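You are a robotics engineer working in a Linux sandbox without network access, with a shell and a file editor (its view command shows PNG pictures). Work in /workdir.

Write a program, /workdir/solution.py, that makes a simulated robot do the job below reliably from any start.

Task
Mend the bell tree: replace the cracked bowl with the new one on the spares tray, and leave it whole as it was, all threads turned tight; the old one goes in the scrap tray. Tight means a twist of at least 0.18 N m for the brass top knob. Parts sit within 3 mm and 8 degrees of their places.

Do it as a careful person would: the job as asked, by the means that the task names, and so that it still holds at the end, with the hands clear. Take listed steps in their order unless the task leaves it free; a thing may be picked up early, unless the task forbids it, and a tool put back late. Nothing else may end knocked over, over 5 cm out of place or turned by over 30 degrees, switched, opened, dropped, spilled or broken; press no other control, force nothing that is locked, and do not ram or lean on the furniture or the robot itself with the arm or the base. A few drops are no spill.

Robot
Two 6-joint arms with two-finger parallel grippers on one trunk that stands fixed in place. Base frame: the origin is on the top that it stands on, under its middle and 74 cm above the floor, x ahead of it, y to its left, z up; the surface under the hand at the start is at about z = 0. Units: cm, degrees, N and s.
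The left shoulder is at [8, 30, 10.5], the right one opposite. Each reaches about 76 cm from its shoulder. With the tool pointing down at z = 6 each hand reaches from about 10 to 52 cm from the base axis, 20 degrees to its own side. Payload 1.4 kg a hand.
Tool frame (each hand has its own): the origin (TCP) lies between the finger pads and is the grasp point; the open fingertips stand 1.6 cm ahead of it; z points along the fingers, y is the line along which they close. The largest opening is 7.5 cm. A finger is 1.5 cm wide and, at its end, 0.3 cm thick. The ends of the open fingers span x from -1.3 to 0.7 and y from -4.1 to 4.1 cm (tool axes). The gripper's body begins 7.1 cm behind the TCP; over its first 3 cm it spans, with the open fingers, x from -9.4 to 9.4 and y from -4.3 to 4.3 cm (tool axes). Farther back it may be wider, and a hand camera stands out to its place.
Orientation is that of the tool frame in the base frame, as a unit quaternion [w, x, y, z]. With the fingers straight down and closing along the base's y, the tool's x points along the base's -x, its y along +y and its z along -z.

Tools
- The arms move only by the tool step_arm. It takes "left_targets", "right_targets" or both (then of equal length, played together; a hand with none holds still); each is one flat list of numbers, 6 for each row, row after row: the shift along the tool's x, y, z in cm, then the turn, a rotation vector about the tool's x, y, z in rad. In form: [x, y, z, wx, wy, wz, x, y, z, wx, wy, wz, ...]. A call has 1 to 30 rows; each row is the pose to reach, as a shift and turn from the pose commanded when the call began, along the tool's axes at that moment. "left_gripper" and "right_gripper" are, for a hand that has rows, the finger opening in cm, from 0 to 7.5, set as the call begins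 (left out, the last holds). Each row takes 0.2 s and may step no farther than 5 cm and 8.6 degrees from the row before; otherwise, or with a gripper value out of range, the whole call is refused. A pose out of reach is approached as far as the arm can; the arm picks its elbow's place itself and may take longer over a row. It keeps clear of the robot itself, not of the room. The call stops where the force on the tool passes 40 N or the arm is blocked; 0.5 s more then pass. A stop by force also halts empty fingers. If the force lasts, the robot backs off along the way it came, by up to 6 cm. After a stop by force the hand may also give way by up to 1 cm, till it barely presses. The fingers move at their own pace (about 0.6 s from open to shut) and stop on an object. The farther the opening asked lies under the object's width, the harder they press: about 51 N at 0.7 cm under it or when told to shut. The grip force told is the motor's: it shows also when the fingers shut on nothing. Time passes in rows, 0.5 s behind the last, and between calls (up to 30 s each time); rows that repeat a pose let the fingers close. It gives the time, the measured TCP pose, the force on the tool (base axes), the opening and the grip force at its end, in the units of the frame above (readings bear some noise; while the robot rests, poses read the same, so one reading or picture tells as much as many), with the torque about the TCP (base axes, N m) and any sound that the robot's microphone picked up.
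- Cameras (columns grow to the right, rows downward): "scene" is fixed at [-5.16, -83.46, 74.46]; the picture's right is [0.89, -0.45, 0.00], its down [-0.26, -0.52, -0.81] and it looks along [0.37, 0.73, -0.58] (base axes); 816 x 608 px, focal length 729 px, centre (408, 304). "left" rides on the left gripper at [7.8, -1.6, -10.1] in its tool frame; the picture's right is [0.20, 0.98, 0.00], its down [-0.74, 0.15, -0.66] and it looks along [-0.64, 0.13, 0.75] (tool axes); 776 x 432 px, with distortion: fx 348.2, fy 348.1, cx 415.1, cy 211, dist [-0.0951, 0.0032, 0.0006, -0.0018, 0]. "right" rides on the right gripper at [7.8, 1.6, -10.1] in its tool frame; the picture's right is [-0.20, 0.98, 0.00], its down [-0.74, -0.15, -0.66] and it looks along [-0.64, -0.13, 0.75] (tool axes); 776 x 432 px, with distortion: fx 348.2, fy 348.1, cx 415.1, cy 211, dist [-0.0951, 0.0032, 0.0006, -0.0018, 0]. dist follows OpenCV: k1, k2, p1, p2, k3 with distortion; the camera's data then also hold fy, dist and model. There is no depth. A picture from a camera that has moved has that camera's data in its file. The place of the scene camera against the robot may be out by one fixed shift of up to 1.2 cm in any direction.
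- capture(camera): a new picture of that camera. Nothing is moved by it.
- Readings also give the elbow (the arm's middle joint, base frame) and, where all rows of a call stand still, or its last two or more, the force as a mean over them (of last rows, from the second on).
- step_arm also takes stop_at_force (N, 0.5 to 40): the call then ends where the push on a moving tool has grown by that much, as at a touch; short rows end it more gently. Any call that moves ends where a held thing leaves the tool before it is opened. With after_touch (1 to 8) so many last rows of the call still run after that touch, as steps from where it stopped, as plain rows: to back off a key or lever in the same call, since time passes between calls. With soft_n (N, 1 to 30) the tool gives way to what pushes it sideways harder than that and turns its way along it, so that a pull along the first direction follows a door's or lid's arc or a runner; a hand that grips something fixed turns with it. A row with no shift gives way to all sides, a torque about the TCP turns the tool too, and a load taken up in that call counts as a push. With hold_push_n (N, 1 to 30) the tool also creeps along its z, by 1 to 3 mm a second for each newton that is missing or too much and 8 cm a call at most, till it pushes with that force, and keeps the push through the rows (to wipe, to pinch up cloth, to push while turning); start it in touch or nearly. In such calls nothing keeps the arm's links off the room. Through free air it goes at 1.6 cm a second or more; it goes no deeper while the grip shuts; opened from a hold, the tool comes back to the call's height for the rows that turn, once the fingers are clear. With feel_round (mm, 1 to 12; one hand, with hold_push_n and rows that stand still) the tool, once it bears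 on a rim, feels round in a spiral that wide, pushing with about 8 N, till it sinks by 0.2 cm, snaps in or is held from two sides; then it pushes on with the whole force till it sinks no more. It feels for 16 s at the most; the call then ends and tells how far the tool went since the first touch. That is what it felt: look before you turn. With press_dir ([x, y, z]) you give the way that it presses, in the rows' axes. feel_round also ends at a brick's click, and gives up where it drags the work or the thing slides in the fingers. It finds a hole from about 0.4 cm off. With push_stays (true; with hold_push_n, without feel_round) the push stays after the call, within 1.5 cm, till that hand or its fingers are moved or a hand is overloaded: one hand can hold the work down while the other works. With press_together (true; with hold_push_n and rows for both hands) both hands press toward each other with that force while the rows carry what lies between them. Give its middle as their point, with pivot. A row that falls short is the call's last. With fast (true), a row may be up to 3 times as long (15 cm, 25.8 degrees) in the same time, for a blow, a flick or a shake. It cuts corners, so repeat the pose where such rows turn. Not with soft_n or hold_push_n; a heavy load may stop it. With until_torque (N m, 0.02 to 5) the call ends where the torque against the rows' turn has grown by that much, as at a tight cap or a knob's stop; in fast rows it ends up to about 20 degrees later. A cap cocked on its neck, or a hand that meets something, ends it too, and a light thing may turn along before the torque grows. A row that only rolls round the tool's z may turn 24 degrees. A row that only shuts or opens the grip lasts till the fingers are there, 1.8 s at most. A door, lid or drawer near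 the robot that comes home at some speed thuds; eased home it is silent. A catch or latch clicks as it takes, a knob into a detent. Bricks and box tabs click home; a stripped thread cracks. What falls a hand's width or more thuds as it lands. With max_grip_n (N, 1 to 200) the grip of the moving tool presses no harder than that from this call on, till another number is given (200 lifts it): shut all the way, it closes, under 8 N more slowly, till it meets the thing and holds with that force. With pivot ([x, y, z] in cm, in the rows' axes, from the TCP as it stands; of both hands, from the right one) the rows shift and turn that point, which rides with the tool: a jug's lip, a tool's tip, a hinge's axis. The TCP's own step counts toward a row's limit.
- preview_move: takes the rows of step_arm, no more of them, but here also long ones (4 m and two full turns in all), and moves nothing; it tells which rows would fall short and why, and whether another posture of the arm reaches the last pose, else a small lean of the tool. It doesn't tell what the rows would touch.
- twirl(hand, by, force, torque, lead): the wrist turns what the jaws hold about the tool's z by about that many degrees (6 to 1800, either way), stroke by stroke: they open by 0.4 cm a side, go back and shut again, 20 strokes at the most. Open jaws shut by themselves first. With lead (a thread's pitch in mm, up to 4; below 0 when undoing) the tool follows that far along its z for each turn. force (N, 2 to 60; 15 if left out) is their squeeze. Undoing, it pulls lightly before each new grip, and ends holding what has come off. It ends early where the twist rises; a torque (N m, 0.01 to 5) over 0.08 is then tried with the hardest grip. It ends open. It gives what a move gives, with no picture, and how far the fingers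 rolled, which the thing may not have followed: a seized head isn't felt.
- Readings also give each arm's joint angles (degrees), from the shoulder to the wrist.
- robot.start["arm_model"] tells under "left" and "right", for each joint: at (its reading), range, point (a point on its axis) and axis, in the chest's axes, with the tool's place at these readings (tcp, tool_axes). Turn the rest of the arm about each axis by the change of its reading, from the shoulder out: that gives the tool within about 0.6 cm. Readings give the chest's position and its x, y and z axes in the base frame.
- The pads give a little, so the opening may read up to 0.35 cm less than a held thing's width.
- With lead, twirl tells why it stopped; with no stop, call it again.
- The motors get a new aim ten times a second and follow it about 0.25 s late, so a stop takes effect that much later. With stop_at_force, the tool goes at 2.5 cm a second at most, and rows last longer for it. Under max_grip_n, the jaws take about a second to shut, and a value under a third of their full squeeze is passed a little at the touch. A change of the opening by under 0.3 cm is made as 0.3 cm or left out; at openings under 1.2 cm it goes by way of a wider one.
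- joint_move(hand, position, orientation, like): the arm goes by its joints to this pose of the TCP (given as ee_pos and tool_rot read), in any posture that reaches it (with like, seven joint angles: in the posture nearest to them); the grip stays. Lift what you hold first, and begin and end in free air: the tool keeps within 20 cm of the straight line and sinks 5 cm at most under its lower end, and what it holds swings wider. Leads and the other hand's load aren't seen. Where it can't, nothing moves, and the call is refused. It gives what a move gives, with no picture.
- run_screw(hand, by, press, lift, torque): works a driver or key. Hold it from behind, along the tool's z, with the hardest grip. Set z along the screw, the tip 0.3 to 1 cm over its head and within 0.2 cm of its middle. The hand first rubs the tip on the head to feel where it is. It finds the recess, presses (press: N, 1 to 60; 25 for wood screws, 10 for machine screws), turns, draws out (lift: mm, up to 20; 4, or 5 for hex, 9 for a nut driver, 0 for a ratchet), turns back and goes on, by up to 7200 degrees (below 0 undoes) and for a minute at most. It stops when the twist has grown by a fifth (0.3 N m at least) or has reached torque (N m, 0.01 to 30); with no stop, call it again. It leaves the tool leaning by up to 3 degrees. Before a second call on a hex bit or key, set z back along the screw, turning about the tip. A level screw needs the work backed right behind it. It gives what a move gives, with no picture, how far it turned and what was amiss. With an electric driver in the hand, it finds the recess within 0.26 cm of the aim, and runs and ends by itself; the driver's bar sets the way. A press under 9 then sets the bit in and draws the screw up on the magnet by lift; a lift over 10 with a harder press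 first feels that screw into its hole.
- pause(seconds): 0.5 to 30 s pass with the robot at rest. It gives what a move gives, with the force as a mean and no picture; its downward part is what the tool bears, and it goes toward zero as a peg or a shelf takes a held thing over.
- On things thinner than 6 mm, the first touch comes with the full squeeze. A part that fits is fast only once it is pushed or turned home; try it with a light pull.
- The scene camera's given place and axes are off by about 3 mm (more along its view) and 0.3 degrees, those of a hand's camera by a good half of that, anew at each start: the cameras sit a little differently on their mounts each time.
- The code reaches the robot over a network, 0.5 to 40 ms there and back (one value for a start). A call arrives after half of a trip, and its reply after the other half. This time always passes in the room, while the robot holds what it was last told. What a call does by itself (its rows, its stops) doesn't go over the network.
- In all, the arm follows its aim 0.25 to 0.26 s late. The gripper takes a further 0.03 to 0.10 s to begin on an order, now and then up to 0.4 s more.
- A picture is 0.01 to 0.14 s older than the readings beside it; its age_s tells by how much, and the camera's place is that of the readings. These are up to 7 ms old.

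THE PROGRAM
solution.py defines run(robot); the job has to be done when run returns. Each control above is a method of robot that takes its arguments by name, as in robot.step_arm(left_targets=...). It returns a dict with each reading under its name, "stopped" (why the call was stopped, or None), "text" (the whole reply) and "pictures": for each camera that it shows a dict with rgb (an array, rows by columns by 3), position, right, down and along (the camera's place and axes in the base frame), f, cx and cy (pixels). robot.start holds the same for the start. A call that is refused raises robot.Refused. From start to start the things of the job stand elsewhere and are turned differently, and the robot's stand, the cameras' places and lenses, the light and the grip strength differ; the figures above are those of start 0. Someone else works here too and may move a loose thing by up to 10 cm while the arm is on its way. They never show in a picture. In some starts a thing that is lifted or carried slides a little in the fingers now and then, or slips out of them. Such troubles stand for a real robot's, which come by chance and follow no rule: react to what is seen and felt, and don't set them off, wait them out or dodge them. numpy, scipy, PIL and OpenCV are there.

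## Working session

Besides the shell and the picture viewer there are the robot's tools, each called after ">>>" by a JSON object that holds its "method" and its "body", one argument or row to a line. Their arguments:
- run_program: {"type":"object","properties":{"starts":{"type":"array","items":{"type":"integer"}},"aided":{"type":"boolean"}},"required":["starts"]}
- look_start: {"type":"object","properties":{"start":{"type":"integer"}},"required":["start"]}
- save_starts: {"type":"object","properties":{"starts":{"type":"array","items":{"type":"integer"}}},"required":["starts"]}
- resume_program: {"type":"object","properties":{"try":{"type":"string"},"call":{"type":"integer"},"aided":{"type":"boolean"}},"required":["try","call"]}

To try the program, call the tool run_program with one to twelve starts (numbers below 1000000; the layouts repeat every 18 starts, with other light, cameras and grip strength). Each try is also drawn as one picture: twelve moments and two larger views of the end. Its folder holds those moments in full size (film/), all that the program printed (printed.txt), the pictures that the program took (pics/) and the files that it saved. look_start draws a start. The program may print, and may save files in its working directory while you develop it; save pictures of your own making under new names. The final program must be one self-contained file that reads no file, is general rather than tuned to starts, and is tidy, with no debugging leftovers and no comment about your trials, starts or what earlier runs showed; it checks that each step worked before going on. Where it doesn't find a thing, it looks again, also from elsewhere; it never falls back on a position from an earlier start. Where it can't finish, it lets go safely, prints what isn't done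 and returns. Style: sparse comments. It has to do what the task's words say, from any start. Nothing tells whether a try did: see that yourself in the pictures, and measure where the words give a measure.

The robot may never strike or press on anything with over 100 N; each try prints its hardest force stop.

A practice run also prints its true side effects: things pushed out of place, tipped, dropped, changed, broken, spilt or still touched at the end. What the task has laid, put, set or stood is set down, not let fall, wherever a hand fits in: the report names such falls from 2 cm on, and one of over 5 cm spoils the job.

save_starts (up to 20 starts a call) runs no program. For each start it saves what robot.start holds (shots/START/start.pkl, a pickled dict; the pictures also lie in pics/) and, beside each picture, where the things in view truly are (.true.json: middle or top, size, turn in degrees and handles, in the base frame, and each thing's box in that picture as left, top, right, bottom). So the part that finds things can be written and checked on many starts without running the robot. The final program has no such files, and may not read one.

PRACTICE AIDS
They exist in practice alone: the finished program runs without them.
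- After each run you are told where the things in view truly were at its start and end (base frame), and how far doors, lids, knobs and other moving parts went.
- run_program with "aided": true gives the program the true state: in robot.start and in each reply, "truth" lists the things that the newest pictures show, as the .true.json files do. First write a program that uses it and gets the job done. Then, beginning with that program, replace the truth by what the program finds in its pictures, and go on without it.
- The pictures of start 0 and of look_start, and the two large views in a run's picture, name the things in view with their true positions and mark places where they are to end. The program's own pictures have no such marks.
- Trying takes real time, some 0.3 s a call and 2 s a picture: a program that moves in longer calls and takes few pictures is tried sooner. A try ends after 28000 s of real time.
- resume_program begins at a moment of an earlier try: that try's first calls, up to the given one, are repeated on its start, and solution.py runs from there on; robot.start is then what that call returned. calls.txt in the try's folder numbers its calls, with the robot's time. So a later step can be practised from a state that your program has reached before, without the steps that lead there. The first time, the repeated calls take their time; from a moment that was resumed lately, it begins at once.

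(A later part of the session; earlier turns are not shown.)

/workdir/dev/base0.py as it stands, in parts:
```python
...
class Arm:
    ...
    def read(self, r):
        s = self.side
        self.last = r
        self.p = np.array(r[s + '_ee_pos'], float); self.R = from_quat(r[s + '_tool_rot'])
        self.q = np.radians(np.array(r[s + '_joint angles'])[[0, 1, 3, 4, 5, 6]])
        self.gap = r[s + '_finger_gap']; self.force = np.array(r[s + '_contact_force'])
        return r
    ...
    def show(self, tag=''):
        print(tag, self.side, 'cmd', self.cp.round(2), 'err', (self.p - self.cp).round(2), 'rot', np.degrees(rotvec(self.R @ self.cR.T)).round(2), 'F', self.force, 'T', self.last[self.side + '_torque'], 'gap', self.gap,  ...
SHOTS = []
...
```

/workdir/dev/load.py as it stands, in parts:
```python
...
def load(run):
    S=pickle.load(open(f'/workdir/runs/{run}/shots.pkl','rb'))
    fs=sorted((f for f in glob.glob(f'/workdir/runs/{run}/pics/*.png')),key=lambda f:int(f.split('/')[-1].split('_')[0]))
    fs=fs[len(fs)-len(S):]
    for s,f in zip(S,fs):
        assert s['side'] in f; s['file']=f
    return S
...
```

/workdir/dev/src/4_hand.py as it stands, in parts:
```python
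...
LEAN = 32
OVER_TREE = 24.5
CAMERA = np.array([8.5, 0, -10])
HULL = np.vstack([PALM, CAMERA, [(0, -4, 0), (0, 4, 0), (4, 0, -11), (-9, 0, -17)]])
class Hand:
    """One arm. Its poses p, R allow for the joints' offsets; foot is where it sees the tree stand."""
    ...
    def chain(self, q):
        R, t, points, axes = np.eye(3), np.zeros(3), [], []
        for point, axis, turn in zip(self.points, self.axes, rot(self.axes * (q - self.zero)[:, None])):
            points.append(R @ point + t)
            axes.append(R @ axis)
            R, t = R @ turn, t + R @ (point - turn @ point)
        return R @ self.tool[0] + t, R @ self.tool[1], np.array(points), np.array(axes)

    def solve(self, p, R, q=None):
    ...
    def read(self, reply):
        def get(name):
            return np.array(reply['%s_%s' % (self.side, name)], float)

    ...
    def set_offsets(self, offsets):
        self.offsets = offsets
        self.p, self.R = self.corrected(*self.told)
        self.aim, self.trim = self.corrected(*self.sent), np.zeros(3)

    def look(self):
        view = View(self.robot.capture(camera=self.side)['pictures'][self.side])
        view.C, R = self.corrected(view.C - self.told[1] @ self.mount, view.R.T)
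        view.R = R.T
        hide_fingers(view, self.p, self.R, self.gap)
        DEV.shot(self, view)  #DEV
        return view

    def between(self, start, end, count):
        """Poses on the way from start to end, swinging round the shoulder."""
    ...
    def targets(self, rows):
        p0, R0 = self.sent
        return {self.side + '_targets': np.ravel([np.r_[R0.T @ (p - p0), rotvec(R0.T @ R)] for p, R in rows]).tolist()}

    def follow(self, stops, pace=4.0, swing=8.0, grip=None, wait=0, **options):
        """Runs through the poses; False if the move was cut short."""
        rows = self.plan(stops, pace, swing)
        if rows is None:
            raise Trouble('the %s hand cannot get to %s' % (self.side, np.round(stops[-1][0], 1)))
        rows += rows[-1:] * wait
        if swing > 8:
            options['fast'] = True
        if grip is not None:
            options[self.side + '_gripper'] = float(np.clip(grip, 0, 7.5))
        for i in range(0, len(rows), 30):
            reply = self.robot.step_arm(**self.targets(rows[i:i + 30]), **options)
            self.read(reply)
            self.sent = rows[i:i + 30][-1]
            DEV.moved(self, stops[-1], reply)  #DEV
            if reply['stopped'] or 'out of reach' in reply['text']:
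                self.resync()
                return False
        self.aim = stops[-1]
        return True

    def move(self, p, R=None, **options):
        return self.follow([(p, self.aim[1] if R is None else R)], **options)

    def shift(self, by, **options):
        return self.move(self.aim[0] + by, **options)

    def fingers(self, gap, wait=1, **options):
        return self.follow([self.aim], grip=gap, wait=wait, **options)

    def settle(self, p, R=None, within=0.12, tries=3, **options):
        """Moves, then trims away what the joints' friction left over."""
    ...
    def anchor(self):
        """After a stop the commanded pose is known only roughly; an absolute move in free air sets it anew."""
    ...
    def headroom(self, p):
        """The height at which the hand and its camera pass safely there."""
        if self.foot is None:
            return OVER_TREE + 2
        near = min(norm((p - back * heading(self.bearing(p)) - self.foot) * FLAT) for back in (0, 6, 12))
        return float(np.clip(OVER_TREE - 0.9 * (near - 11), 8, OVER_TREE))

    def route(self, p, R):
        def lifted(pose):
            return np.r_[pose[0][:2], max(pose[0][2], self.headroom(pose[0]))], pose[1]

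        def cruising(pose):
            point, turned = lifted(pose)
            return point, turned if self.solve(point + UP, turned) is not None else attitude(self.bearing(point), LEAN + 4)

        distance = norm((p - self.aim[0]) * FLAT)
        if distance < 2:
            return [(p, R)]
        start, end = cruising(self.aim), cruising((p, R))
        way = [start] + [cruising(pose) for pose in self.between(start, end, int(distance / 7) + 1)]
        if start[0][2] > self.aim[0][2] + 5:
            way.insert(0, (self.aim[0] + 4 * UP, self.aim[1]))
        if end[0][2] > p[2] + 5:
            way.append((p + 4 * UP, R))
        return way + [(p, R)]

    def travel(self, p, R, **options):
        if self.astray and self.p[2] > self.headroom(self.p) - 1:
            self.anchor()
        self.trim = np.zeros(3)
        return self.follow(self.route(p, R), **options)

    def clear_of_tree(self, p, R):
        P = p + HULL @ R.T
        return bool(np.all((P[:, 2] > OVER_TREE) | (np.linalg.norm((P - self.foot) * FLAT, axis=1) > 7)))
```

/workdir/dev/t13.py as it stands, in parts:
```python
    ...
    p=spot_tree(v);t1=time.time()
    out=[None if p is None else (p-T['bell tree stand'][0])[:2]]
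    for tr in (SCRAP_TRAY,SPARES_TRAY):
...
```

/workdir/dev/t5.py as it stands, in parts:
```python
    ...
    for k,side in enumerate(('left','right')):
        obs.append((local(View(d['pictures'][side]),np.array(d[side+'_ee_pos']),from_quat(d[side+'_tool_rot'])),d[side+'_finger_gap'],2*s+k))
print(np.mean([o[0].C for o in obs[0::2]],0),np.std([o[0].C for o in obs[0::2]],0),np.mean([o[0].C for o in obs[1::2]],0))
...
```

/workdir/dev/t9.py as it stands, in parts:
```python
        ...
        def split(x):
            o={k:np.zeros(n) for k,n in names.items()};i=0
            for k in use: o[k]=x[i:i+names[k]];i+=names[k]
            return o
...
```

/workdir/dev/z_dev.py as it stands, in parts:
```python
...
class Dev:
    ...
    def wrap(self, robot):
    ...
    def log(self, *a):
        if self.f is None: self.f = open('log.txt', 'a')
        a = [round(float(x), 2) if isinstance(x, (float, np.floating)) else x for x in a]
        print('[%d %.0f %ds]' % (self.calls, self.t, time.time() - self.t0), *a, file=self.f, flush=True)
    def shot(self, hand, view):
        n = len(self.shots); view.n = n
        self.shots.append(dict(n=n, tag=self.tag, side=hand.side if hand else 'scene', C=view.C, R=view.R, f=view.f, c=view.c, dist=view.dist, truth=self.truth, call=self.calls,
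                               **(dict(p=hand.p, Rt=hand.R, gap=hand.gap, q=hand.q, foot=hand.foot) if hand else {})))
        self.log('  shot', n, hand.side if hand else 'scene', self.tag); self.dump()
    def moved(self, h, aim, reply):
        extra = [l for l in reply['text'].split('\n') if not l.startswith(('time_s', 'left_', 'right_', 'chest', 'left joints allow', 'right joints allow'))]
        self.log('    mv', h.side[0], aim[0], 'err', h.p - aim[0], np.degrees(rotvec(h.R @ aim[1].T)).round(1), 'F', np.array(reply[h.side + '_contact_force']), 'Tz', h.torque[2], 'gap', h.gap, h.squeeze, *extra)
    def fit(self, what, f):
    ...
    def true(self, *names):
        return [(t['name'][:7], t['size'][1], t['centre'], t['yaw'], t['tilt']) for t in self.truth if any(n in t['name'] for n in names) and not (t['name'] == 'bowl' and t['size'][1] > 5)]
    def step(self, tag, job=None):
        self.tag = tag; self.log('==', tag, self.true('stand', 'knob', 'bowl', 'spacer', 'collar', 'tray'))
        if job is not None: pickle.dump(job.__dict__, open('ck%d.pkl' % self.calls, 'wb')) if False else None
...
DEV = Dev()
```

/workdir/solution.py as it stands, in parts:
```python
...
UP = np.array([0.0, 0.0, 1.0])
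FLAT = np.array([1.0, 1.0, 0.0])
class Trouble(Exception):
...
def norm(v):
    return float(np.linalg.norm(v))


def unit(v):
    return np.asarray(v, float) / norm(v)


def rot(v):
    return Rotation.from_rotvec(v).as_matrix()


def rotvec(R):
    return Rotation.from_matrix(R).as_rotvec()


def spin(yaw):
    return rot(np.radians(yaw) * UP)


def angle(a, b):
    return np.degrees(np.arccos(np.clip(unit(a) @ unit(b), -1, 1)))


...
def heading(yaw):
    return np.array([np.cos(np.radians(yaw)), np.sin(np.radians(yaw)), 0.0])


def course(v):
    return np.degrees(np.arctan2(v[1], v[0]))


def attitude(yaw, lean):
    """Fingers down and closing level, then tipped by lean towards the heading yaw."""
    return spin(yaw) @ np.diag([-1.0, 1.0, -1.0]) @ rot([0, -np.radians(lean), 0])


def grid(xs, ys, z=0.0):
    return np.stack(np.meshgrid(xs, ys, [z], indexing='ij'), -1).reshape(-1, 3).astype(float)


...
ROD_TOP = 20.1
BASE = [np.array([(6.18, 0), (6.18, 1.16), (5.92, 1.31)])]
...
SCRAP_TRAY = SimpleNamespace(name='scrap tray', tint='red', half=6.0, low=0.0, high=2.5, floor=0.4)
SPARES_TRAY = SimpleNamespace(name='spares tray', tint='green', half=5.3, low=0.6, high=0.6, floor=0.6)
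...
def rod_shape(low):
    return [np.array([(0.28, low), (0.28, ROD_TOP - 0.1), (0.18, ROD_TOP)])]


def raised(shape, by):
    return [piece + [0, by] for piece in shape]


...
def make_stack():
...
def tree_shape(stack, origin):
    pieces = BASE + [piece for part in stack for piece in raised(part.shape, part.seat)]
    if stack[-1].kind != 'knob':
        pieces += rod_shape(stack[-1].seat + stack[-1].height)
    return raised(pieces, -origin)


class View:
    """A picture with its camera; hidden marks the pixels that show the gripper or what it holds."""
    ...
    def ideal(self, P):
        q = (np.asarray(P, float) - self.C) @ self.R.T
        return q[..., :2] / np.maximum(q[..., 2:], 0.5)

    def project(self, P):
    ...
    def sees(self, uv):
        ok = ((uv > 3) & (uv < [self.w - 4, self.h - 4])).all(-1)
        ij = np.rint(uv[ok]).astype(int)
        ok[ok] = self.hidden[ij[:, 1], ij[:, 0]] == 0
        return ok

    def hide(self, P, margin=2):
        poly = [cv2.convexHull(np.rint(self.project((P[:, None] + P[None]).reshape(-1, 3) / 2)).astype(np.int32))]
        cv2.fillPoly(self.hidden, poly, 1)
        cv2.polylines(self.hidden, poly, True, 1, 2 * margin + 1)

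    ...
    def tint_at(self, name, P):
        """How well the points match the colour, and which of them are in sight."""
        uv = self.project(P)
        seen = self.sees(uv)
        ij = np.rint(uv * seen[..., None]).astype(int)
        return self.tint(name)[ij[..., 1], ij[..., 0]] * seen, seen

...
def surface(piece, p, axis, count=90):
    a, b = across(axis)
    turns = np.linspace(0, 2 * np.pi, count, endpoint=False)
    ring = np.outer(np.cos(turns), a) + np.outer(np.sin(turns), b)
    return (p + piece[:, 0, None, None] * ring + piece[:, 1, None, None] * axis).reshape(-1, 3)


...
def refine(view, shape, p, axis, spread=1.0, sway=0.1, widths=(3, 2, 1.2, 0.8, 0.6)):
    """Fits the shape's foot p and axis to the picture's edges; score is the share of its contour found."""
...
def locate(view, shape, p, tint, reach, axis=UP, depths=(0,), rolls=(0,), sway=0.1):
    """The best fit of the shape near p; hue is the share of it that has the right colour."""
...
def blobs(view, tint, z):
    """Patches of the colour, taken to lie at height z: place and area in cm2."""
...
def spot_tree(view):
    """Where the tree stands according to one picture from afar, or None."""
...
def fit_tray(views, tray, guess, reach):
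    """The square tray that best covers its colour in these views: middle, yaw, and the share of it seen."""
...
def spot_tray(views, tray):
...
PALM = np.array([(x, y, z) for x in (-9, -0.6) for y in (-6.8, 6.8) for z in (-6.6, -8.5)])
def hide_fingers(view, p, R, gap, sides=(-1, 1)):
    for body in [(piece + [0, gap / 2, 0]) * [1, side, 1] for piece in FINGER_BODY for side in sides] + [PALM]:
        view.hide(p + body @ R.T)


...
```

View /workdir/pics/z.png

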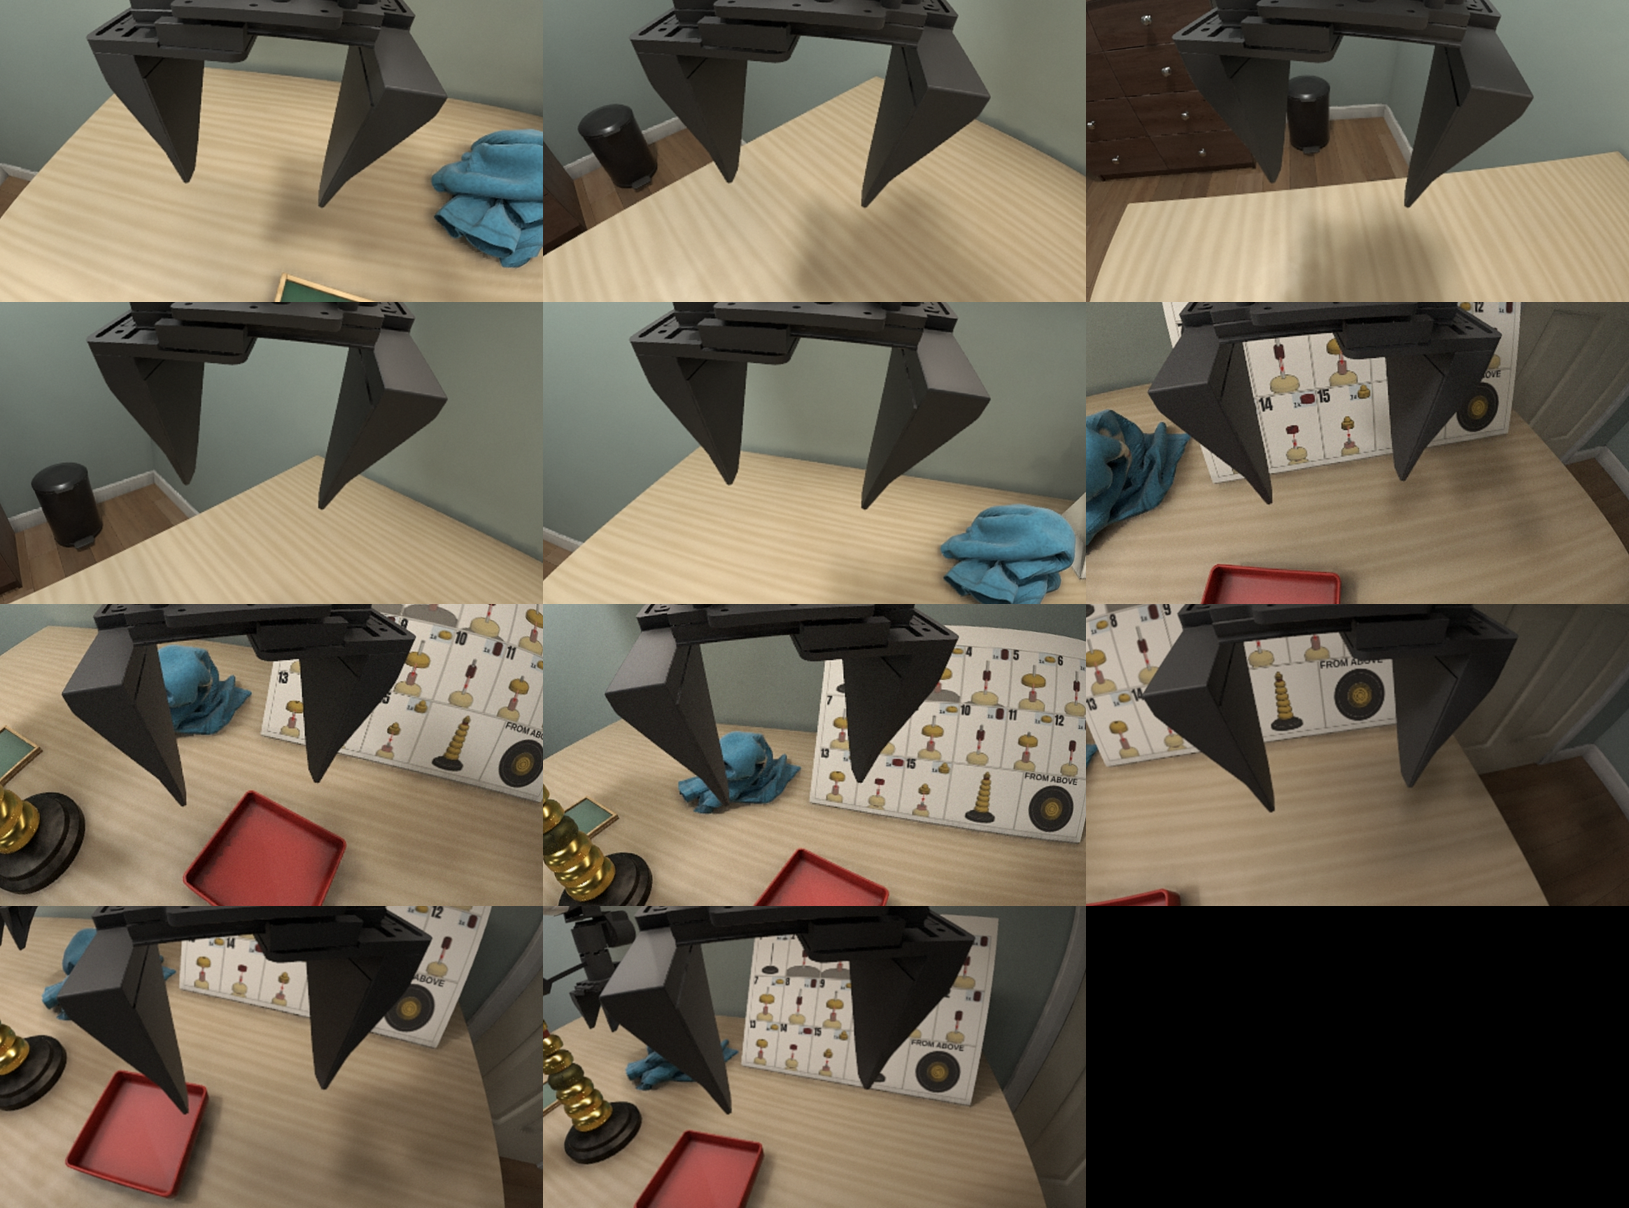

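```bash
cd /workdir; for s in 0 5; do grep "TRUE" runs/006_start$s/log.txt | sed -e 's/^\[[^]]*\] TRUE//' | cut -c1-130 | head -30; echo; done
```

```text
 -48 Tz -0.18 lag -1.1 sq 51.3 [([20.7, 9.8, 10.1], -85.0), ([20.7, 9.8, 20.2], -85.0)]
 -46 Tz -0.28 lag -1.5 sq 51.1 [([20.7, 9.8, 10.1], -85.0), ([20.7, 9.8, 20.2], -83.0)]
 -44 Tz -0.27 lag -1.3 sq 50.9 [([20.7, 9.8, 10.1], -85.0), ([20.7, 9.8, 20.2], -81.0)]
 -42 Tz -0.26 lag -1.7 sq 51.0 [([20.7, 9.8, 10.1], -85.0), ([20.7, 9.8, 20.2], -79.0)]
 -38 Tz -0.32 lag -1.2 sq 50.6 [([20.7, 9.8, 10.1], -85.0), ([20.7, 9.8, 20.2], -75.0)]
 -34 Tz -0.18 lag -1.2 sq 50.9 [([20.7, 9.8, 10.1], -85.0), ([20.7, 9.8, 20.2], -71.0)]
 -30 Tz -0.19 lag -1.4 sq 50.7 [([20.7, 9.8, 10.1], -85.0), ([20.7, 9.8, 20.2], -67.0)]
 -20 Tz -0.17 lag -1.0 sq 50.6 [([20.7, 9.8, 10.1], -85.0), ([20.7, 9.8, 20.2], -57.0)]
 45 Tz 0.16 lag 0.6 sq 51.4 [([20.7, 9.8, 10.1], -85.0), ([20.7, 9.8, 20.2], -49.0)]
 40 Tz 0.18 lag 0.8 sq 51.4 [([20.7, 9.8, 10.1], -85.0), ([20.7, 9.8, 20.2], -54.0)]
 35 Tz 0.15 lag 0.7 sq 50.8 [([20.7, 9.8, 10.1], -85.0), ([20.7, 9.8, 20.2], -59.0)]
 30 Tz 0.16 lag 0.7 sq 51.2 [([20.7, 9.8, 10.1], -85.0), ([20.7, 9.8, 20.2], -63.0)]
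 25 Tz 0.23 lag 1.0 sq 51.0 [([20.7, 9.8, 10.1], -85.0), ([20.7, 9.8, 20.2], -68.0)]
 20 Tz 0.25 lag 1.3 sq 50.6 [([20.7, 9.8, 10.1], -85.0), ([20.7, 9.8, 20.2], -72.0)]
 14 Tz 0.28 lag 1.2 sq 50.6 [([20.7, 9.8, 10.1], -85.0), ([20.7, 9.8, 20.2], -78.0)]
 12 Tz 0.4 lag 1.4 sq 50.9 [([20.7, 9.8, 10.1], -85.0), ([20.7, 9.8, 20.2], -80.0)]
 10 Tz 0.26 lag 1.5 sq 51.3 [([20.7, 9.8, 10.1], -85.0), ([20.7, 9.8, 20.2], -81.0)]
 8 Tz 0.36 lag 1.6 sq 50.7 [([20.7, 9.8, 10.1], -85.0), ([20.7, 9.8, 20.2], -83.0)]
 6 Tz 0.39 lag 1.2 sq 50.8 [([20.7, 9.8, 10.1], -85.0), ([20.7, 9.8, 20.2], -85.0)]
 4 Tz 0.54 lag 2.0 sq 50.7 [([20.7, 9.8, 10.1], -85.0), ([20.7, 9.8, 20.2], -85.0)]
 2 Tz 0.36 lag 2.4 sq 50.9 [([20.7, 9.8, 10.1], -85.0), ([20.7, 9.8, 20.2], -85.0)]
 0 Tz 0.59 lag 3.0 sq 51.2 [([20.7, 9.8, 10.1], -85.0), ([20.7, 9.8, 20.2], -86.0)]
 -2 Tz 0.64 lag 3.2 sq 51.0 [([20.7, 9.8, 10.1], -86.0), ([20.7, 9.8, 20.2], -86.0)]
 -4 Tz 0.66 lag 3.6 sq 51.1 [([20.7, 9.9, 10.1], -87.0), ([20.7, 9.9, 20.2], -87.0)]
 -6 Tz 0.76 lag 3.0 sq 50.6 [([20.7, 9.9, 10.1], -87.0), ([20.7, 9.9, 20.2], -87.0)]
 -8 Tz 0.45 lag 2.5 sq 51.1 [([20.7, 9.9, 10.1], -87.0), ([20.7, 9.9, 20.2], -87.0)]
 -10 Tz 0.54 lag 2.5 sq 50.7 [([20.7, 9.9, 10.1], -87.0), ([20.7, 9.9, 20.2], -87.0)]
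 -15 Tz 0.43 lag 2.3 sq 50.9 [([20.7, 9.9, 10.1], -87.0), ([20.7, 9.9, 20.2], -87.0)]
 -20 Tz 0.39 lag 1.1 sq 50.9 [([20.7, 9.9, 10.1], -87.0), ([20.7, 9.9, 20.2], -87.0)]
 -25 Tz 0.15 lag 0.2 sq 50.8 [([20.7, 9.9, 10.1], -87.0), ([20.7, 9.9, 20.2], -87.0)]

 -48 Tz -0.2 lag -1.1 sq 52.0 [([16.9, 12.9, 10.1], -67.0), ([16.9, 12.9, 20.2], -67.0)]
 -46 Tz -0.23 lag -1.2 sq 52.4 [([16.9, 12.9, 10.1], -67.0), ([16.9, 12.9, 20.2], -66.0)]
 -44 Tz -0.34 lag -1.8 sq 52.0 [([16.9, 12.9, 10.1], -67.0), ([16.9, 12.9, 20.2], -65.0)]
 -42 Tz -0.2 lag -1.6 sq 51.6 [([16.9, 12.9, 10.1], -67.0), ([16.9, 12.9, 20.2], -63.0)]
 -38 Tz -0.31 lag -1.3 sq 52.0 [([16.9, 12.9, 10.1], -67.0), ([16.9, 12.9, 20.2], -59.0)]
 -34 Tz -0.29 lag -1.3 sq 51.7 [([16.9, 12.9, 10.1], -67.0), ([16.9, 12.9, 20.2], -55.0)]
 -30 Tz -0.25 lag -1.2 sq 51.7 [([16.9, 12.9, 10.1], -67.0), ([16.9, 12.9, 20.2], -51.0)]
 -20 Tz -0.2 lag -0.6 sq 51.8 [([16.9, 12.9, 10.1], -67.0), ([16.9, 12.9, 20.2], -41.0)]
 45 Tz 0.14 lag 0.3 sq 52.1 [([16.9, 12.9, 10.1], -67.0), ([16.9, 12.9, 20.2], -37.0)]
 40 Tz 0.19 lag 0.8 sq 52.0 [([16.9, 12.9, 10.1], -67.0), ([16.9, 12.9, 20.2], -41.0)]
 35 Tz 0.22 lag 1.0 sq 52.2 [([16.9, 12.9, 10.1], -67.0), ([16.9, 12.9, 20.2], -46.0)]
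 30 Tz 0.23 lag 1.0 sq 51.8 [([16.9, 12.9, 10.1], -67.0), ([16.9, 12.9, 20.2], -51.0)]
 25 Tz 0.3 lag 1.3 sq 51.4 [([16.9, 12.9, 10.1], -67.0), ([16.9, 12.9, 20.2], -56.0)]
 20 Tz 0.29 lag 1.5 sq 52.1 [([16.9, 12.9, 10.1], -67.0), ([16.9, 12.9, 20.2], -61.0)]
 14 Tz 0.43 lag 1.7 sq 52.2 [([16.9, 12.9, 10.1], -67.0), ([16.9, 12.9, 20.2], -67.0)]
 12 Tz 0.61 lag 2.6 sq 52.4 [([16.9, 12.9, 10.1], -67.0), ([16.9, 12.9, 20.2], -67.0)]
 10 Tz 0.55 lag 2.9 sq 51.9 [([16.9, 12.9, 10.1], -67.0), ([16.9, 12.9, 20.2], -67.0)]
 8 Tz 0.7 lag 2.4 sq 51.9 [([16.9, 12.9, 10.1], -67.0), ([16.9, 12.9, 20.2], -67.0)]
 6 Tz 0.48 lag 2.5 sq 52.0 [([16.9, 12.9, 10.1], -67.0), ([16.9, 12.9, 20.2], -67.0)]
 4 Tz 0.49 lag 2.2 sq 52.0 [([16.9, 12.9, 10.1], -67.0), ([16.9, 12.9, 20.2], -67.0)]
 2 Tz 0.36 lag 2.1 sq 52.3 [([16.9, 12.9, 10.1], -67.0), ([16.9, 12.9, 20.2], -67.0)]
 0 Tz 0.39 lag 1.6 sq 51.9 [([16.9, 12.9, 10.1], -67.0), ([16.9, 12.9, 20.2], -67.0)]
 -2 Tz 0.2 lag 0.9 sq 52.0 [([16.9, 12.9, 10.1], -67.0), ([16.9, 12.9, 20.2], -67.0)]
 -4 Tz 0.23 lag 0.5 sq 52.5 [([16.9, 12.9, 10.1], -67.0), ([16.9, 12.9, 20.2], -67.0)]
 -6 Tz 0.12 lag 0.8 sq 52.0 [([16.9, 12.9, 10.1], -67.0), ([16.9, 12.9, 20.2], -67.0)]
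 -8 Tz 0.18 lag 0.8 sq 52.1 [([16.9, 12.9, 10.1], -67.0), ([16.9, 12.9, 20.2], -67.0)]
 -10 Tz 0.27 lag 1.3 sq 52.0 [([16.9, 12.9, 10.1], -67.0), ([16.9, 12.9, 20.2], -67.0)]
 -15 Tz 0.6 lag 2.2 sq 52.4 [([16.9, 13.0, 10.1], -68.0), ([16.9, 13.0, 20.2], -68.0)]
 -20 Tz 0.6 lag 2.8 sq 52.2 [([16.9, 13.3, 10.1], -71.0), ([16.9, 13.3, 20.2], -71.0)]
 -25 Tz 0.67 lag 2.8 sq 51.9 [([17.0, 13.6, 10.1], -75.0), ([17.0, 13.6, 20.2], -75.0)]
```

```bash
cd /workdir/dev; python3 - <<'E'
s=open('src/4_hand.py').read()
i=s.index("    def route(self")
s=s[:i]+'''    def route(self, p, R):
        """Up, round and down; on the way the hand leans outwards as far as its wrist needs."""
        if norm((p - self.aim[0]) * FLAT) < 2:
            return [(p, R)]
        way = [self.aim] + self.between(self.aim, (p, R), int(norm(p - self.aim[0]) / 7) + 1)
        way = [(np.r_[at[:2], max(at[2], self.headroom(at))], turned) for at, turned in way]
        rise = [(np.r_[self.aim[0][:2], z], self.aim[1]) for z in np.arange(self.aim[0][2] + 3.5, way[0][0][2] - 1, 3.5)]
        fall = [(np.r_[p[:2], z], R) for z in np.arange(p[2] + 3.5, way[-1][0][2] - 1, 3.5)[::-1]]
        stops = []
        for at, turned in rise + way + fall:
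            leaned = (rot(extra * heading(self.bearing(at) - 90)) @ turned for extra in np.arange(0, 0.9, 0.06))
            if min(norm(at - self.aim[0]), norm(at - p)) > 0.5:
                stops.append((at, next((A for A in leaned if self.solve(at + UP, A) is not None), turned)))
        return stops + [(p, R)]

    def travel(self, p, R, **options):
        for _ in range(3):
            if self.astray and self.p[2] > self.headroom(self.p) - 1:
                self.anchor()
            self.trim = np.zeros(3)
            if self.follow(self.route(p, R), **options):
                return
        raise Trouble('the %s hand is held up on its way' % self.side)

    def fits(self, p, R):
        """Whether the arm can take the pose, clear of the tree and of the robot."""
        P, camera = p + HULL @ R.T, (p + R @ CAMERA) * FLAT
        if np.any((P[:, 2] < OVER_TREE) & (np.linalg.norm((P - self.foot) * FLAT, axis=1) < 7)) and p[2] < ROD_TOP:
            return False
        q = self.solve(p, R)
        if q is None or self.solve(p + UP, R, q) is None or (p[2] < 16 and norm(camera - self.shoulder) < 12):
            return False
        return 'short' not in self.robot.preview_move(**self.targets([self.chain(q)[:2]]))['text']

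    def look_at(self, point):
        """A picture of the table around the point, or None if the hand cannot get there."""
        for turn in (0, 35, -35, 70, -70):
            yaw = self.bearing(point) + turn
            p, R = point * FLAT + 15 * UP - 3.5 * heading(yaw), attitude(yaw, 0)
            if self.fits(p, R):
                self.travel(p, R)
                return self.look()
        return None

    def holds(self, part):
        return -0.36 < self.gap - part.width < 0.12 and self.squeeze > 8

'''
open('src/4_hand.py','w').write(s)
E
cat > src/5_job.py <<'E'

GRIP = 30
STRIKE_OUT = [(20, 0), (27, 35), (27, 70), (20, -45), (32, -10), (34, -40), (36, -70), (20, 100), (42, 20)]


def grip_pose(foot, part, yaw):
    return foot + (part.bite + 1.66) * UP - 0.35 * heading(yaw), attitude(yaw, LEAN)


def sure(fit, score=0.5, hue=0.25):
    return fit.score > score and fit.hue > hue


class Lost(Exception):
    """A part is no longer between the fingers."""


class Mender:
    def __init__(self, robot):
        self.robot = robot
        self.left, self.right = Hand(robot, 'left'), Hand(robot, 'right')
        self.stack, self.loose = make_stack(), []
        self.spares = self.scrap = None
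        self.shine = np.zeros(6)

    # Finding things

    def scene(self):
        view = View(self.robot.capture(camera='scene')['pictures']['scene'])
        DEV.shot(None, view)  #DEV
        return view

    def sweep(self, hand, first=()):
        """Pictures of the table, taken one by one as they are asked for."""
        side = np.sign(hand.shoulder[1])
        for point in list(first) + [hand.shoulder + r * heading(side * yaw) for r, yaw in STRIKE_OUT]:
            view = hand.look_at(point)
            if view:
                yield view

    def tree_guesses(self):
        yield spot_tree(self.scene())
        for hand, side in ((self.left, 1), (self.right, -1)):
            hand.foot = None
            hand.travel(hand.shoulder + [20, -3 * side, OVER_TREE + 2], attitude(-70 * side, 52), grip=None)
            yield spot_tree(hand.look())
        yield spot_tree(self.scene())

    def fit_tree(self, hand, height, reach):
        view = hand.look()
        wide = reach > 1.5
        fit = locate(view, tree_shape(self.stack, height), hand.foot + height * UP, 'brass', reach, sway=0.1 if wide else 0.02,
                     depths=np.arange(-reach, reach + 0.1) if wide else (0,), rolls=(-0.06, 0, 0.06) if wide else (0,))
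        fit.view = view
        DEV.fit('tree', fit)  #DEV
        return fit if sure(fit, 0.55) and angle(fit.axis, UP) < 12 else None

    def find_tree(self):
        hand = self.left
        for guess in self.tree_guesses():
            if guess is not None:
                hand.foot, yaw = guess, hand.bearing(guess)
                hand.travel(guess + (OVER_TREE + 2) * UP - 4 * heading(yaw), attitude(yaw, 36))
                fit = self.fit_tree(hand, 15, 4)
                if fit:
                    hand.foot = self.right.foot = fit.p * FLAT
                    return
        raise Trouble('the bell tree was not found')

    def calibrate(self, hand, poses):
        """Finds the joints' offsets from views of the tree, which must stand upright and in one place in all."""
        def misfit(x):
            out = [x[:6] / 0.03, (x[6:] - guess) / 1.5]
            for q, p, axis in sights:
                here, turned = hand.chain(q + x[:6])[:2]
                out += [(here + turned @ p - np.r_[x[6:], 15]) / 0.08, (turned @ axis)[:2] / 0.008]
            return np.concatenate(out)

        guess, sights = hand.foot[:2], []
        for turn, back, z, lean in poses:
            yaw = hand.bearing(hand.foot) + turn
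            p, R = hand.foot + z * UP - back * heading(yaw), attitude(yaw, lean)
            if not hand.fits(p, R):
                continue
            hand.travel(p, R)
            fit = self.fit_tree(hand, 15, 2 if sights else 4)
            if fit:
                sights.append((hand.q, hand.R.T @ (fit.p - hand.p), hand.R.T @ fit.axis))
                if z < ROD_TOP:
                    self.note_shine(fit.view, fit.p - 15 * fit.axis, fit.axis)
                x = least_squares(misfit, np.r_[hand.offsets, guess], loss='soft_l1').x
                hand.set_offsets(x[:6])
                hand.foot = np.r_[x[6:], 0]
                DEV.log('calib', np.degrees(x[:6]), x[6:], np.sqrt(np.mean(misfit(x)[8:] ** 2)))  #DEV
        if len(sights) < 2:
            raise Trouble('the %s hand got no clear view of the tree' % hand.side)

    def note_shine(self, view, foot, axis):
        """The cracked bowl is tarnished: darker and greener than the sound ones."""
        shine = np.full(6, np.nan)
        for i, bowl in enumerate(self.stack[1:12:2]):
            P = surface(bowl.shape[0][1:4], foot + bowl.seat * axis, axis)
            out = (P - P.mean(0)) * FLAT
            uv = view.project(P[out @ unit((view.C - foot) * FLAT) > 0.5 * np.linalg.norm(out, axis=1)])
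            u, v = np.rint(uv[view.sees(uv)]).astype(int).T
            if len(u) > 40:
                shine[i] = np.log(np.mean(view.rgb[v, u] @ [1.0, 0, -1]).clip(1))
        if np.isfinite(shine).sum() >= 3:
            self.shine += np.nan_to_num(shine - np.nanmedian(shine))
        DEV.log('shine', shine, self.shine)  #DEV

    def find_tray(self, hand, tray, near=None):
        guess = near or spot_tray([self.scene()], tray)
        for view in self.sweep(hand, [guess.p] if guess else []):
            fit = spot_tray([view], tray)
            if fit and fit.score < 0.55:
                fit = spot_tray([v for v in (view, hand.look_at(fit.p)) if v], tray)
            if fit:
                DEV.log(tray.name, fit)  #DEV
                return fit
        raise Trouble('the %s was not found' % tray.name)

    def free_spots(self, count):
        """Places on the bare table, well apart, where the left hand can lay parts out."""
        hand = self.left
        spots = np.array([hand.shoulder + r * heading(yaw) for r in (25, 33, 41) for yaw in range(-10, 100, 3)])
        spots = spots[np.linalg.norm(spots - hand.foot, axis=1) > 18]
        spots = spots[np.argsort(np.linalg.norm(spots - hand.foot, axis=1) + 1.5 * np.linalg.norm(spots - hand.shoulder, axis=1))]
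        disc = grid(np.arange(-7, 8), np.arange(-7, 8))
        cells = spots[:, None] + disc[np.linalg.norm(disc, axis=1) <= 7]
        bare = np.zeros(cells.shape[:2])
        for n, view in enumerate(self.sweep(hand)):
            bare = np.maximum(bare, view.tint_at('table', cells)[0])
            chosen = []
            for spot in spots[(bare > 0.5).mean(1) > 0.97]:
                if all(norm(spot - other) > 7.9 for other in chosen):
                    chosen.append(spot)
            if len(chosen) >= count and n >= 2:
                DEV.log('spots', *chosen)  #DEV
                return chosen[:count]
        raise Trouble('there is no room on the table for the parts')

    def floor(self, p):
        on_tray = np.abs(spin(-self.spares.yaw) @ (p - self.spares.p))[:2].max() < SPARES_TRAY.half
        return SPARES_TRAY.floor if on_tray else 0.0

    def leads(self, part):
        """Places where the part may lie, the likeliest first."""
        if part.place is not None:
            yield part.place
        near = self.spares.p if part.place is None else part.place
        known = [other.place for other in self.loose if other is not part and other.place is not None]
        size = part.width * max(part.width, part.height)
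        for view in self.sweep(self.left, [near]):
            view.hide(np.vstack([surface(piece, self.left.foot, UP, 8) for piece in tree_shape(self.stack, 0)[1:]])[::3], 8)
            found = [p * FLAT for p, area in blobs(view, part.tint, part.height / 2) if 0.25 < area / size < 1.8]
            for p in sorted(found, key=lambda p: norm(p - near)):
                if 10 < norm(p - self.left.shoulder) < 55 and all(norm((p - k) * FLAT) > 2.5 for k in known):
                    known.append(p)
                    yield p

    # Taking and laying

    def table_yaw(self, hand, p, part):
        """The way to turn the hand so that it fits in and its fingers meet nothing beside the part."""
        def cost(yaw):
            tips = p + grid([-0.7, 0.7], [-part.width / 2 - 0.8, part.width / 2 + 0.8]) @ spin(yaw).T
            rim = np.abs((tips - self.spares.p) @ spin(self.spares.yaw))[:, :2].max(1)
            room = [np.abs(rim - 5.8).min() - 1 if not self.floor(p) else 4.8 - rim.max()]
            for other in self.loose:
                if other is not part and other.place is not None:
                    room.append(np.linalg.norm((tips - other.place) * FLAT, axis=1).min() - other.width / 2 - 1.5)
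            return abs(yaw - bearing) / 90 - 3 * np.minimum(room, 0).sum()

        bearing = hand.bearing(p)
        for yaw in sorted(bearing + np.arange(-90, 91, 15), key=cost):
            at, R = grip_pose(p, part, yaw)
            if hand.fits(at - 1.5 * heading(yaw) + UP, R) and hand.fits(at, R):
                return yaw
        return None

    def fit_standing(self, hand, part, p, reach):
        fit = locate(hand.look(), part.shape, p, part.tint, reach, depths=np.arange(-int(reach), reach + 0.1), sway=0.02)
        DEV.fit(part.name, fit)  #DEV
        return fit if sure(fit, 0.55, 0.4) and abs(fit.p[2] - p[2]) < 1.3 else None

    def grasp(self, hand, part, foot):
        hand.fingers(0, wait=3, max_grip_n=GRIP)
        hand.load = hand.R.T @ (foot - hand.p) * [1, 0, 1], hand.R.T @ UP
        return hand.holds(part)

    def fit_held(self, hand, part):
        """Looks how the part sits between the fingers."""
        if not hand.holds(part):
            raise Lost
        view = hand.look()
        p, axis = hand.p + hand.R @ hand.load[0], hand.R @ hand.load[1]
        fit = locate(view, part.shape, p, part.tint, 0.7, axis, sway=0.06)
        if not sure(fit, 0.68):
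            fits = [locate(view, part.shape, p, part.tint, 1.5, rot(tip * hand.R[:, 1]) @ axis, (-1, 0, 1))
                    for tip in (-0.5, -0.25, 0, 0.25, 0.5)]
            fit = max([fit] + fits, key=lambda f: f.score)
        DEV.fit('held', fit)  #DEV
        if sure(fit):
            hand.load = hand.R.T @ (fit.p - hand.p), hand.R.T @ fit.axis
        return view

    def righted(self, hand, foot, R):
        """The pose near R that holds the load upright with its foot at the given place."""
        tilt = np.cross(R @ hand.load[1], UP)
        if norm(tilt) > 0.03:
            R = next((A for A in (rot(k * tilt) @ R for k in (1, 0.7, 0.4))
                      if hand.solve(foot + UP - A @ hand.load[0], A) is not None), R)
        return foot - R @ hand.load[0], R

    def set_down(self, hand, part, spot):
        p, R = self.righted(hand, spot, hand.aim[1])
        hand.follow([(p + UP, R), (p + 0.4 * UP, R), (p, R), (p - 0.3 * UP, R)], pace=1.5)
        for _ in range(3):
            if hand.p[2] - hand.aim[0][2] < 0.3:
                hand.shift(-0.3 * UP)
        if not hand.holds(part):
            raise Lost
        part.place = hand.p + hand.R @ hand.load[0]
        hand.move(hand.p, grip=part.width + 1.4, wait=3)
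        hand.shift(3.5 * UP, pace=1.5)

    def lay_out(self, part, spot):
        hand = self.left
        hand.travel(*grip_pose(spot + 4 * UP, part, hand.bearing(spot)))
        self.fit_held(hand, part)
        self.set_down(hand, part, spot)
        if not self.fit_standing(hand, part, part.place, 1.5):
            raise Lost

    def find(self, part):
        """Brings the open left hand over the part, and gives its place and the yaw to take it at."""
        hand = self.left
        for p in self.leads(part):
            for _ in range(3):
                p = p * FLAT + self.floor(p) * UP
                yaw = self.table_yaw(hand, p, part)
                if yaw is None:
                    break
                hand.travel(*grip_pose(p + 3.5 * UP - 1.5 * heading(yaw), part, yaw), grip=7.5)
                fit = self.fit_standing(hand, part, p, 3)
                if not fit:
                    break
                part.place = fit.p
                if norm((fit.p - p) * FLAT) < 1.2:
                    return fit.p, yaw
                p = fit.p
        raise Trouble('%s was not found within reach' % part.name)

    def pick_up(self, part):
        hand = self.left
        for _ in range(5):
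            p, yaw = self.find(part)
            hand.follow([grip_pose(p + 3 * UP, part, yaw), grip_pose(p + 0.6 * UP, part, yaw)], pace=1.5,
                        grip=part.width + (1.0 if self.floor(p) else 1.8))
            fit = self.fit_standing(hand, part, p, 0.9)
            if fit:
                hand.settle(*grip_pose(fit.p, part, yaw), tries=2)
                if self.grasp(hand, part, fit.p) and hand.shift(3.5 * UP, pace=1.5) and hand.holds(part):
                    return
                hand.fingers(part.width + 1.8, wait=2)
            hand.move(*grip_pose(p + 4 * UP, part, yaw))
        raise Trouble('%s could not be picked up' % part.name)

    # At the tree

    def work_yaw(self, hand):
        """The left hand works about square to the right one, so that their cameras complement each other."""
        yaw = hand.bearing(hand.foot)
        if hand is self.right:
            return yaw
        return float(np.clip(self.right.bearing(hand.foot) - 115, yaw, yaw + 15))

    def watch(self):
        hand = self.right
        yaw = hand.bearing(hand.foot)
        for back, lean in ((15, 45), (13, 40), (12, 32)):
            p, R = hand.foot + 18 * UP - back * heading(yaw), attitude(yaw, lean)
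            if hand.fits(p, R):
                return hand.travel(p, R, grip=7.5)
        raise Trouble('the right hand finds no place to watch from')

    def reach_for(self, hand, part, yaw, seat=None):
        """Brings the open fingers round a part on the rod, and gives the place of its foot."""
        seat = seat or part.seat
        for _ in range(3):
            hand.travel(*grip_pose(hand.foot + (ROD_TOP + 2) * UP, part, yaw), grip=part.width + 2.6)
            fit = self.fit_tree(hand, seat, 1.2)
            if fit:
                hand.move(*grip_pose(fit.p * FLAT + (seat + 0.3) * UP, part, yaw), pace=2.5)
                fit = self.fit_tree(hand, seat, 1)
            if fit:
                foot = fit.p * FLAT + np.clip(fit.p[2], seat - 0.5, seat + 0.5) * UP
                hand.settle(*grip_pose(foot, part, yaw), tries=2)
                return foot
            hand.move(*grip_pose(hand.aim[0] * FLAT + (ROD_TOP + 2) * UP, part, yaw))
            self.find_tree()
        raise Trouble('%s is not to be seen on the tree' % part.name)

    def take_off(self, hand, part):
        yaw = self.work_yaw(hand)
        for _ in range(5):
            foot = self.reach_for(hand, part, yaw)
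            if self.grasp(hand, part, foot):
                hand.move(*grip_pose(foot * FLAT + (ROD_TOP + 1.2) * UP, part, yaw), pace=0.9)
                if hand.holds(part):
                    return
                hand.fingers(part.width + 2.6)
                if not self.seated(part):
                    raise Lost
            hand.fingers(part.width + 2.6, wait=2)
        raise Trouble('%s does not come off' % part.name)

    def seated(self, part):
        """Whether the right camera shows the part in its place."""
        tree = self.fit_tree(self.right, part.seat, 1.2)
        if not tree:
            return False
        fit = locate(tree.view, part.shape, tree.p, part.tint, 0.3, tree.axis, sway=0.05)
        DEV.fit('seated', fit)  #DEV
        return sure(fit, 0.45) and abs((fit.p - tree.p) @ unit(np.cross(tree.view.R[0], tree.p - tree.view.C))) < 0.35

    def sight_rod(self, view, part, foot, axis, tip):
        """The rod's tip in a view that also shows the held part; tip is the last fit, or a rough place."""
        for piece in part.shape:
            view.hide(surface(piece, foot, axis, 12))
        view.maps = []
        if isinstance(tip, np.ndarray):
            tip = locate(view, tree_shape(self.stack, ROD_TOP), tip, 'brass', 1.2, sway=0.01)
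            DEV.fit('tree', tip)  #DEV
            if not sure(tip):
                return None
        top = self.stack[-1]
        rod = raised(rod_shape(max(top.seat + top.height, ROD_TOP - 4)), -ROD_TOP)
        return refine(view, rod, tip.p, tip.axis, 0.08, 0.002, (1.5, 1, 0.7))

    def sight_hole(self, part, tips):
        """Updates the left hand's load from both cameras, each trusted across its line of sight."""
        left, right = self.left, self.right
        near = self.fit_held(left, part)
        foot, axis = left.p + left.R @ left.load[0], left.R @ left.load[1]
        tips[0] = self.sight_rod(near, part, foot, axis, tips[0])
        if not tips[0]:
            return False
        far = right.look()
        over = getattr(tips[1], 'p', tips[1]) - tips[0].p
        hide_fingers(far, left.p + over, left.R, left.gap, [np.sign((far.C - left.p) @ left.R[:, 1])])
        fit = locate(far, part.shape, foot + over, part.tint, 0.6, axis, sway=0.06)
        tips[1] = self.sight_rod(far, part, fit.p, fit.axis, tips[1])
        DEV.fit('far', fit)  #DEV
        if not tips[1]:
            return False
        sights = [(near, foot, axis, tips[0], 7)] + [(far, fit.p, fit.axis, tips[1], 50)] * int(fit.score > 0.45)
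        weight, offsets, tilts = np.zeros((3, 3)), np.zeros(3), np.zeros(3)
        for view, p, a, tip, doubt in sights:
            along = unit(tip.p - view.C)
            W = np.linalg.inv(np.eye(3) + doubt ** 2 * np.outer(along, along) + 9 * np.outer(UP, UP))
            weight += W
            offsets += W @ (p + part.hole * a - tip.p)
            tilts += W @ (a - tip.axis)
        offset, axis = np.linalg.solve(weight, offsets), unit(UP + np.linalg.solve(weight, tilts) * FLAT)
        DEV.log('hole', offset, np.degrees(axis[:2]), 'each', *[p + part.hole * a - t.p for _, p, a, t, _ in sights], 'tips', tips[0].p, tips[1].p, 'lean', np.degrees(tips[0].axis[:2]), np.degrees(tips[1].axis[:2]))  #DEV
        left.load = left.R.T @ (tips[0].p + offset - part.hole * axis - left.p), left.R.T @ axis
        return True

    def line_up(self, part):
        """Brings the part's bore just over the rod, and gives the rod's tip."""
        hand = self.left

        def hole():
            return hand.load[0] + part.hole * hand.load[1]

        tips = [h.foot + ROD_TOP * UP for h in (self.left, self.right)]
        height = part.hole + 0.45
        for _ in range(7):
            if not self.sight_hole(part, tips):
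                return None
            offset = hand.p + hand.R @ hole() - tips[0].p
            if offset[2] < 0.7 and norm(offset * FLAT) < 0.06 and angle(hand.R @ hand.load[1], UP) < 4:
                break
            if norm(offset * FLAT) < 0.5:
                height = 0.35
            R = self.righted(hand, tips[0].p, hand.aim[1])[1]
            hand.settle(tips[0].p + height * UP - R @ hand.aim[1].T @ hand.R @ hole(), R, within=0.06, pace=0.6)
        return tips[0].p

    def lower(self, hand, by, pace):
        """Lowers the load along the rod, stirring it if it catches; tells how far it stayed short."""
        goal, R = hand.aim[0] - by * UP, hand.aim[1]
        bottom = hand.p[2] - by
        hand.move(goal, pace=pace)
        for radius in (0.15, 0.3, 0.45):
            if hand.p[2] - bottom < 0.45:
                break
            DEV.log('stir', radius, hand.p[2] - bottom)  #DEV
            hand.follow([(goal + radius * heading(a), R) for a in range(0, 450, 45)] + [(goal, R)])
        return hand.p[2] - bottom

    def thread(self, part, seat):
        """Slides the held part down the rod till its foot is at the height seat."""
        hand = self.left
        for _ in range(5):
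            hand.travel(*grip_pose(hand.foot + (ROD_TOP + 1.2) * UP, part, self.work_yaw(hand)))
            tip = self.line_up(part)
            if tip is None:
                self.find_tree()
                self.watch()
                continue

            def over_seat():
                return (hand.p + hand.R @ hand.load[0] - tip)[2] + ROD_TOP - seat

            entry = over_seat() - max(ROD_TOP - 0.9 - part.hole - seat, -0.2)
            if self.lower(hand, entry, 0.25) < 0.45 and over_seat() > 0.1:
                self.lower(hand, over_seat() + 0.1, 0.7)
            DEV.log('over seat', over_seat())  #DEV
            if not hand.holds(part):
                raise Lost
            if over_seat() < 0.4:
                return hand.p + hand.R @ hand.load[0]
        raise Trouble('%s does not go on the rod' % part.name)

    def put_on(self, part):
        hand = self.left
        for _ in range(5):
            self.pick_up(part)
            try:
                self.thread(part, part.seat)
                hand.move(hand.p - hand.trim, grip=part.width + 1.8, wait=3)
            except Lost:
                part.place = hand.p * FLAT
                hand.fingers(part.width + 1.8, wait=2)
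            hand.move(hand.aim[0] * FLAT + max(hand.aim[0][2], hand.headroom(hand.p) - 1) * UP)
            self.stack.append(part)
            if self.seated(part):
                return self.loose.remove(part)
            self.stack.pop()
        raise Trouble('%s does not stay on the tree' % part.name)

    # The knob

    def knob_range(self, knob):
        hand = self.left
        yaw, foot = hand.bearing(hand.foot), hand.foot + (knob.seat + 0.6) * UP
        return [yaw + side * next((a for a in range(60, 10, -5) if hand.fits(*grip_pose(foot, knob, yaw + side * a))), 10)
                for side in (-1, 1)]

    def swing(self, knob, foot, start, end, step=7.5):
        return [grip_pose(foot, knob, yaw) for yaw in np.linspace(start, end, int(abs(end - start) / step) + 2)]

    def regrip(self, knob, foot, start, end):
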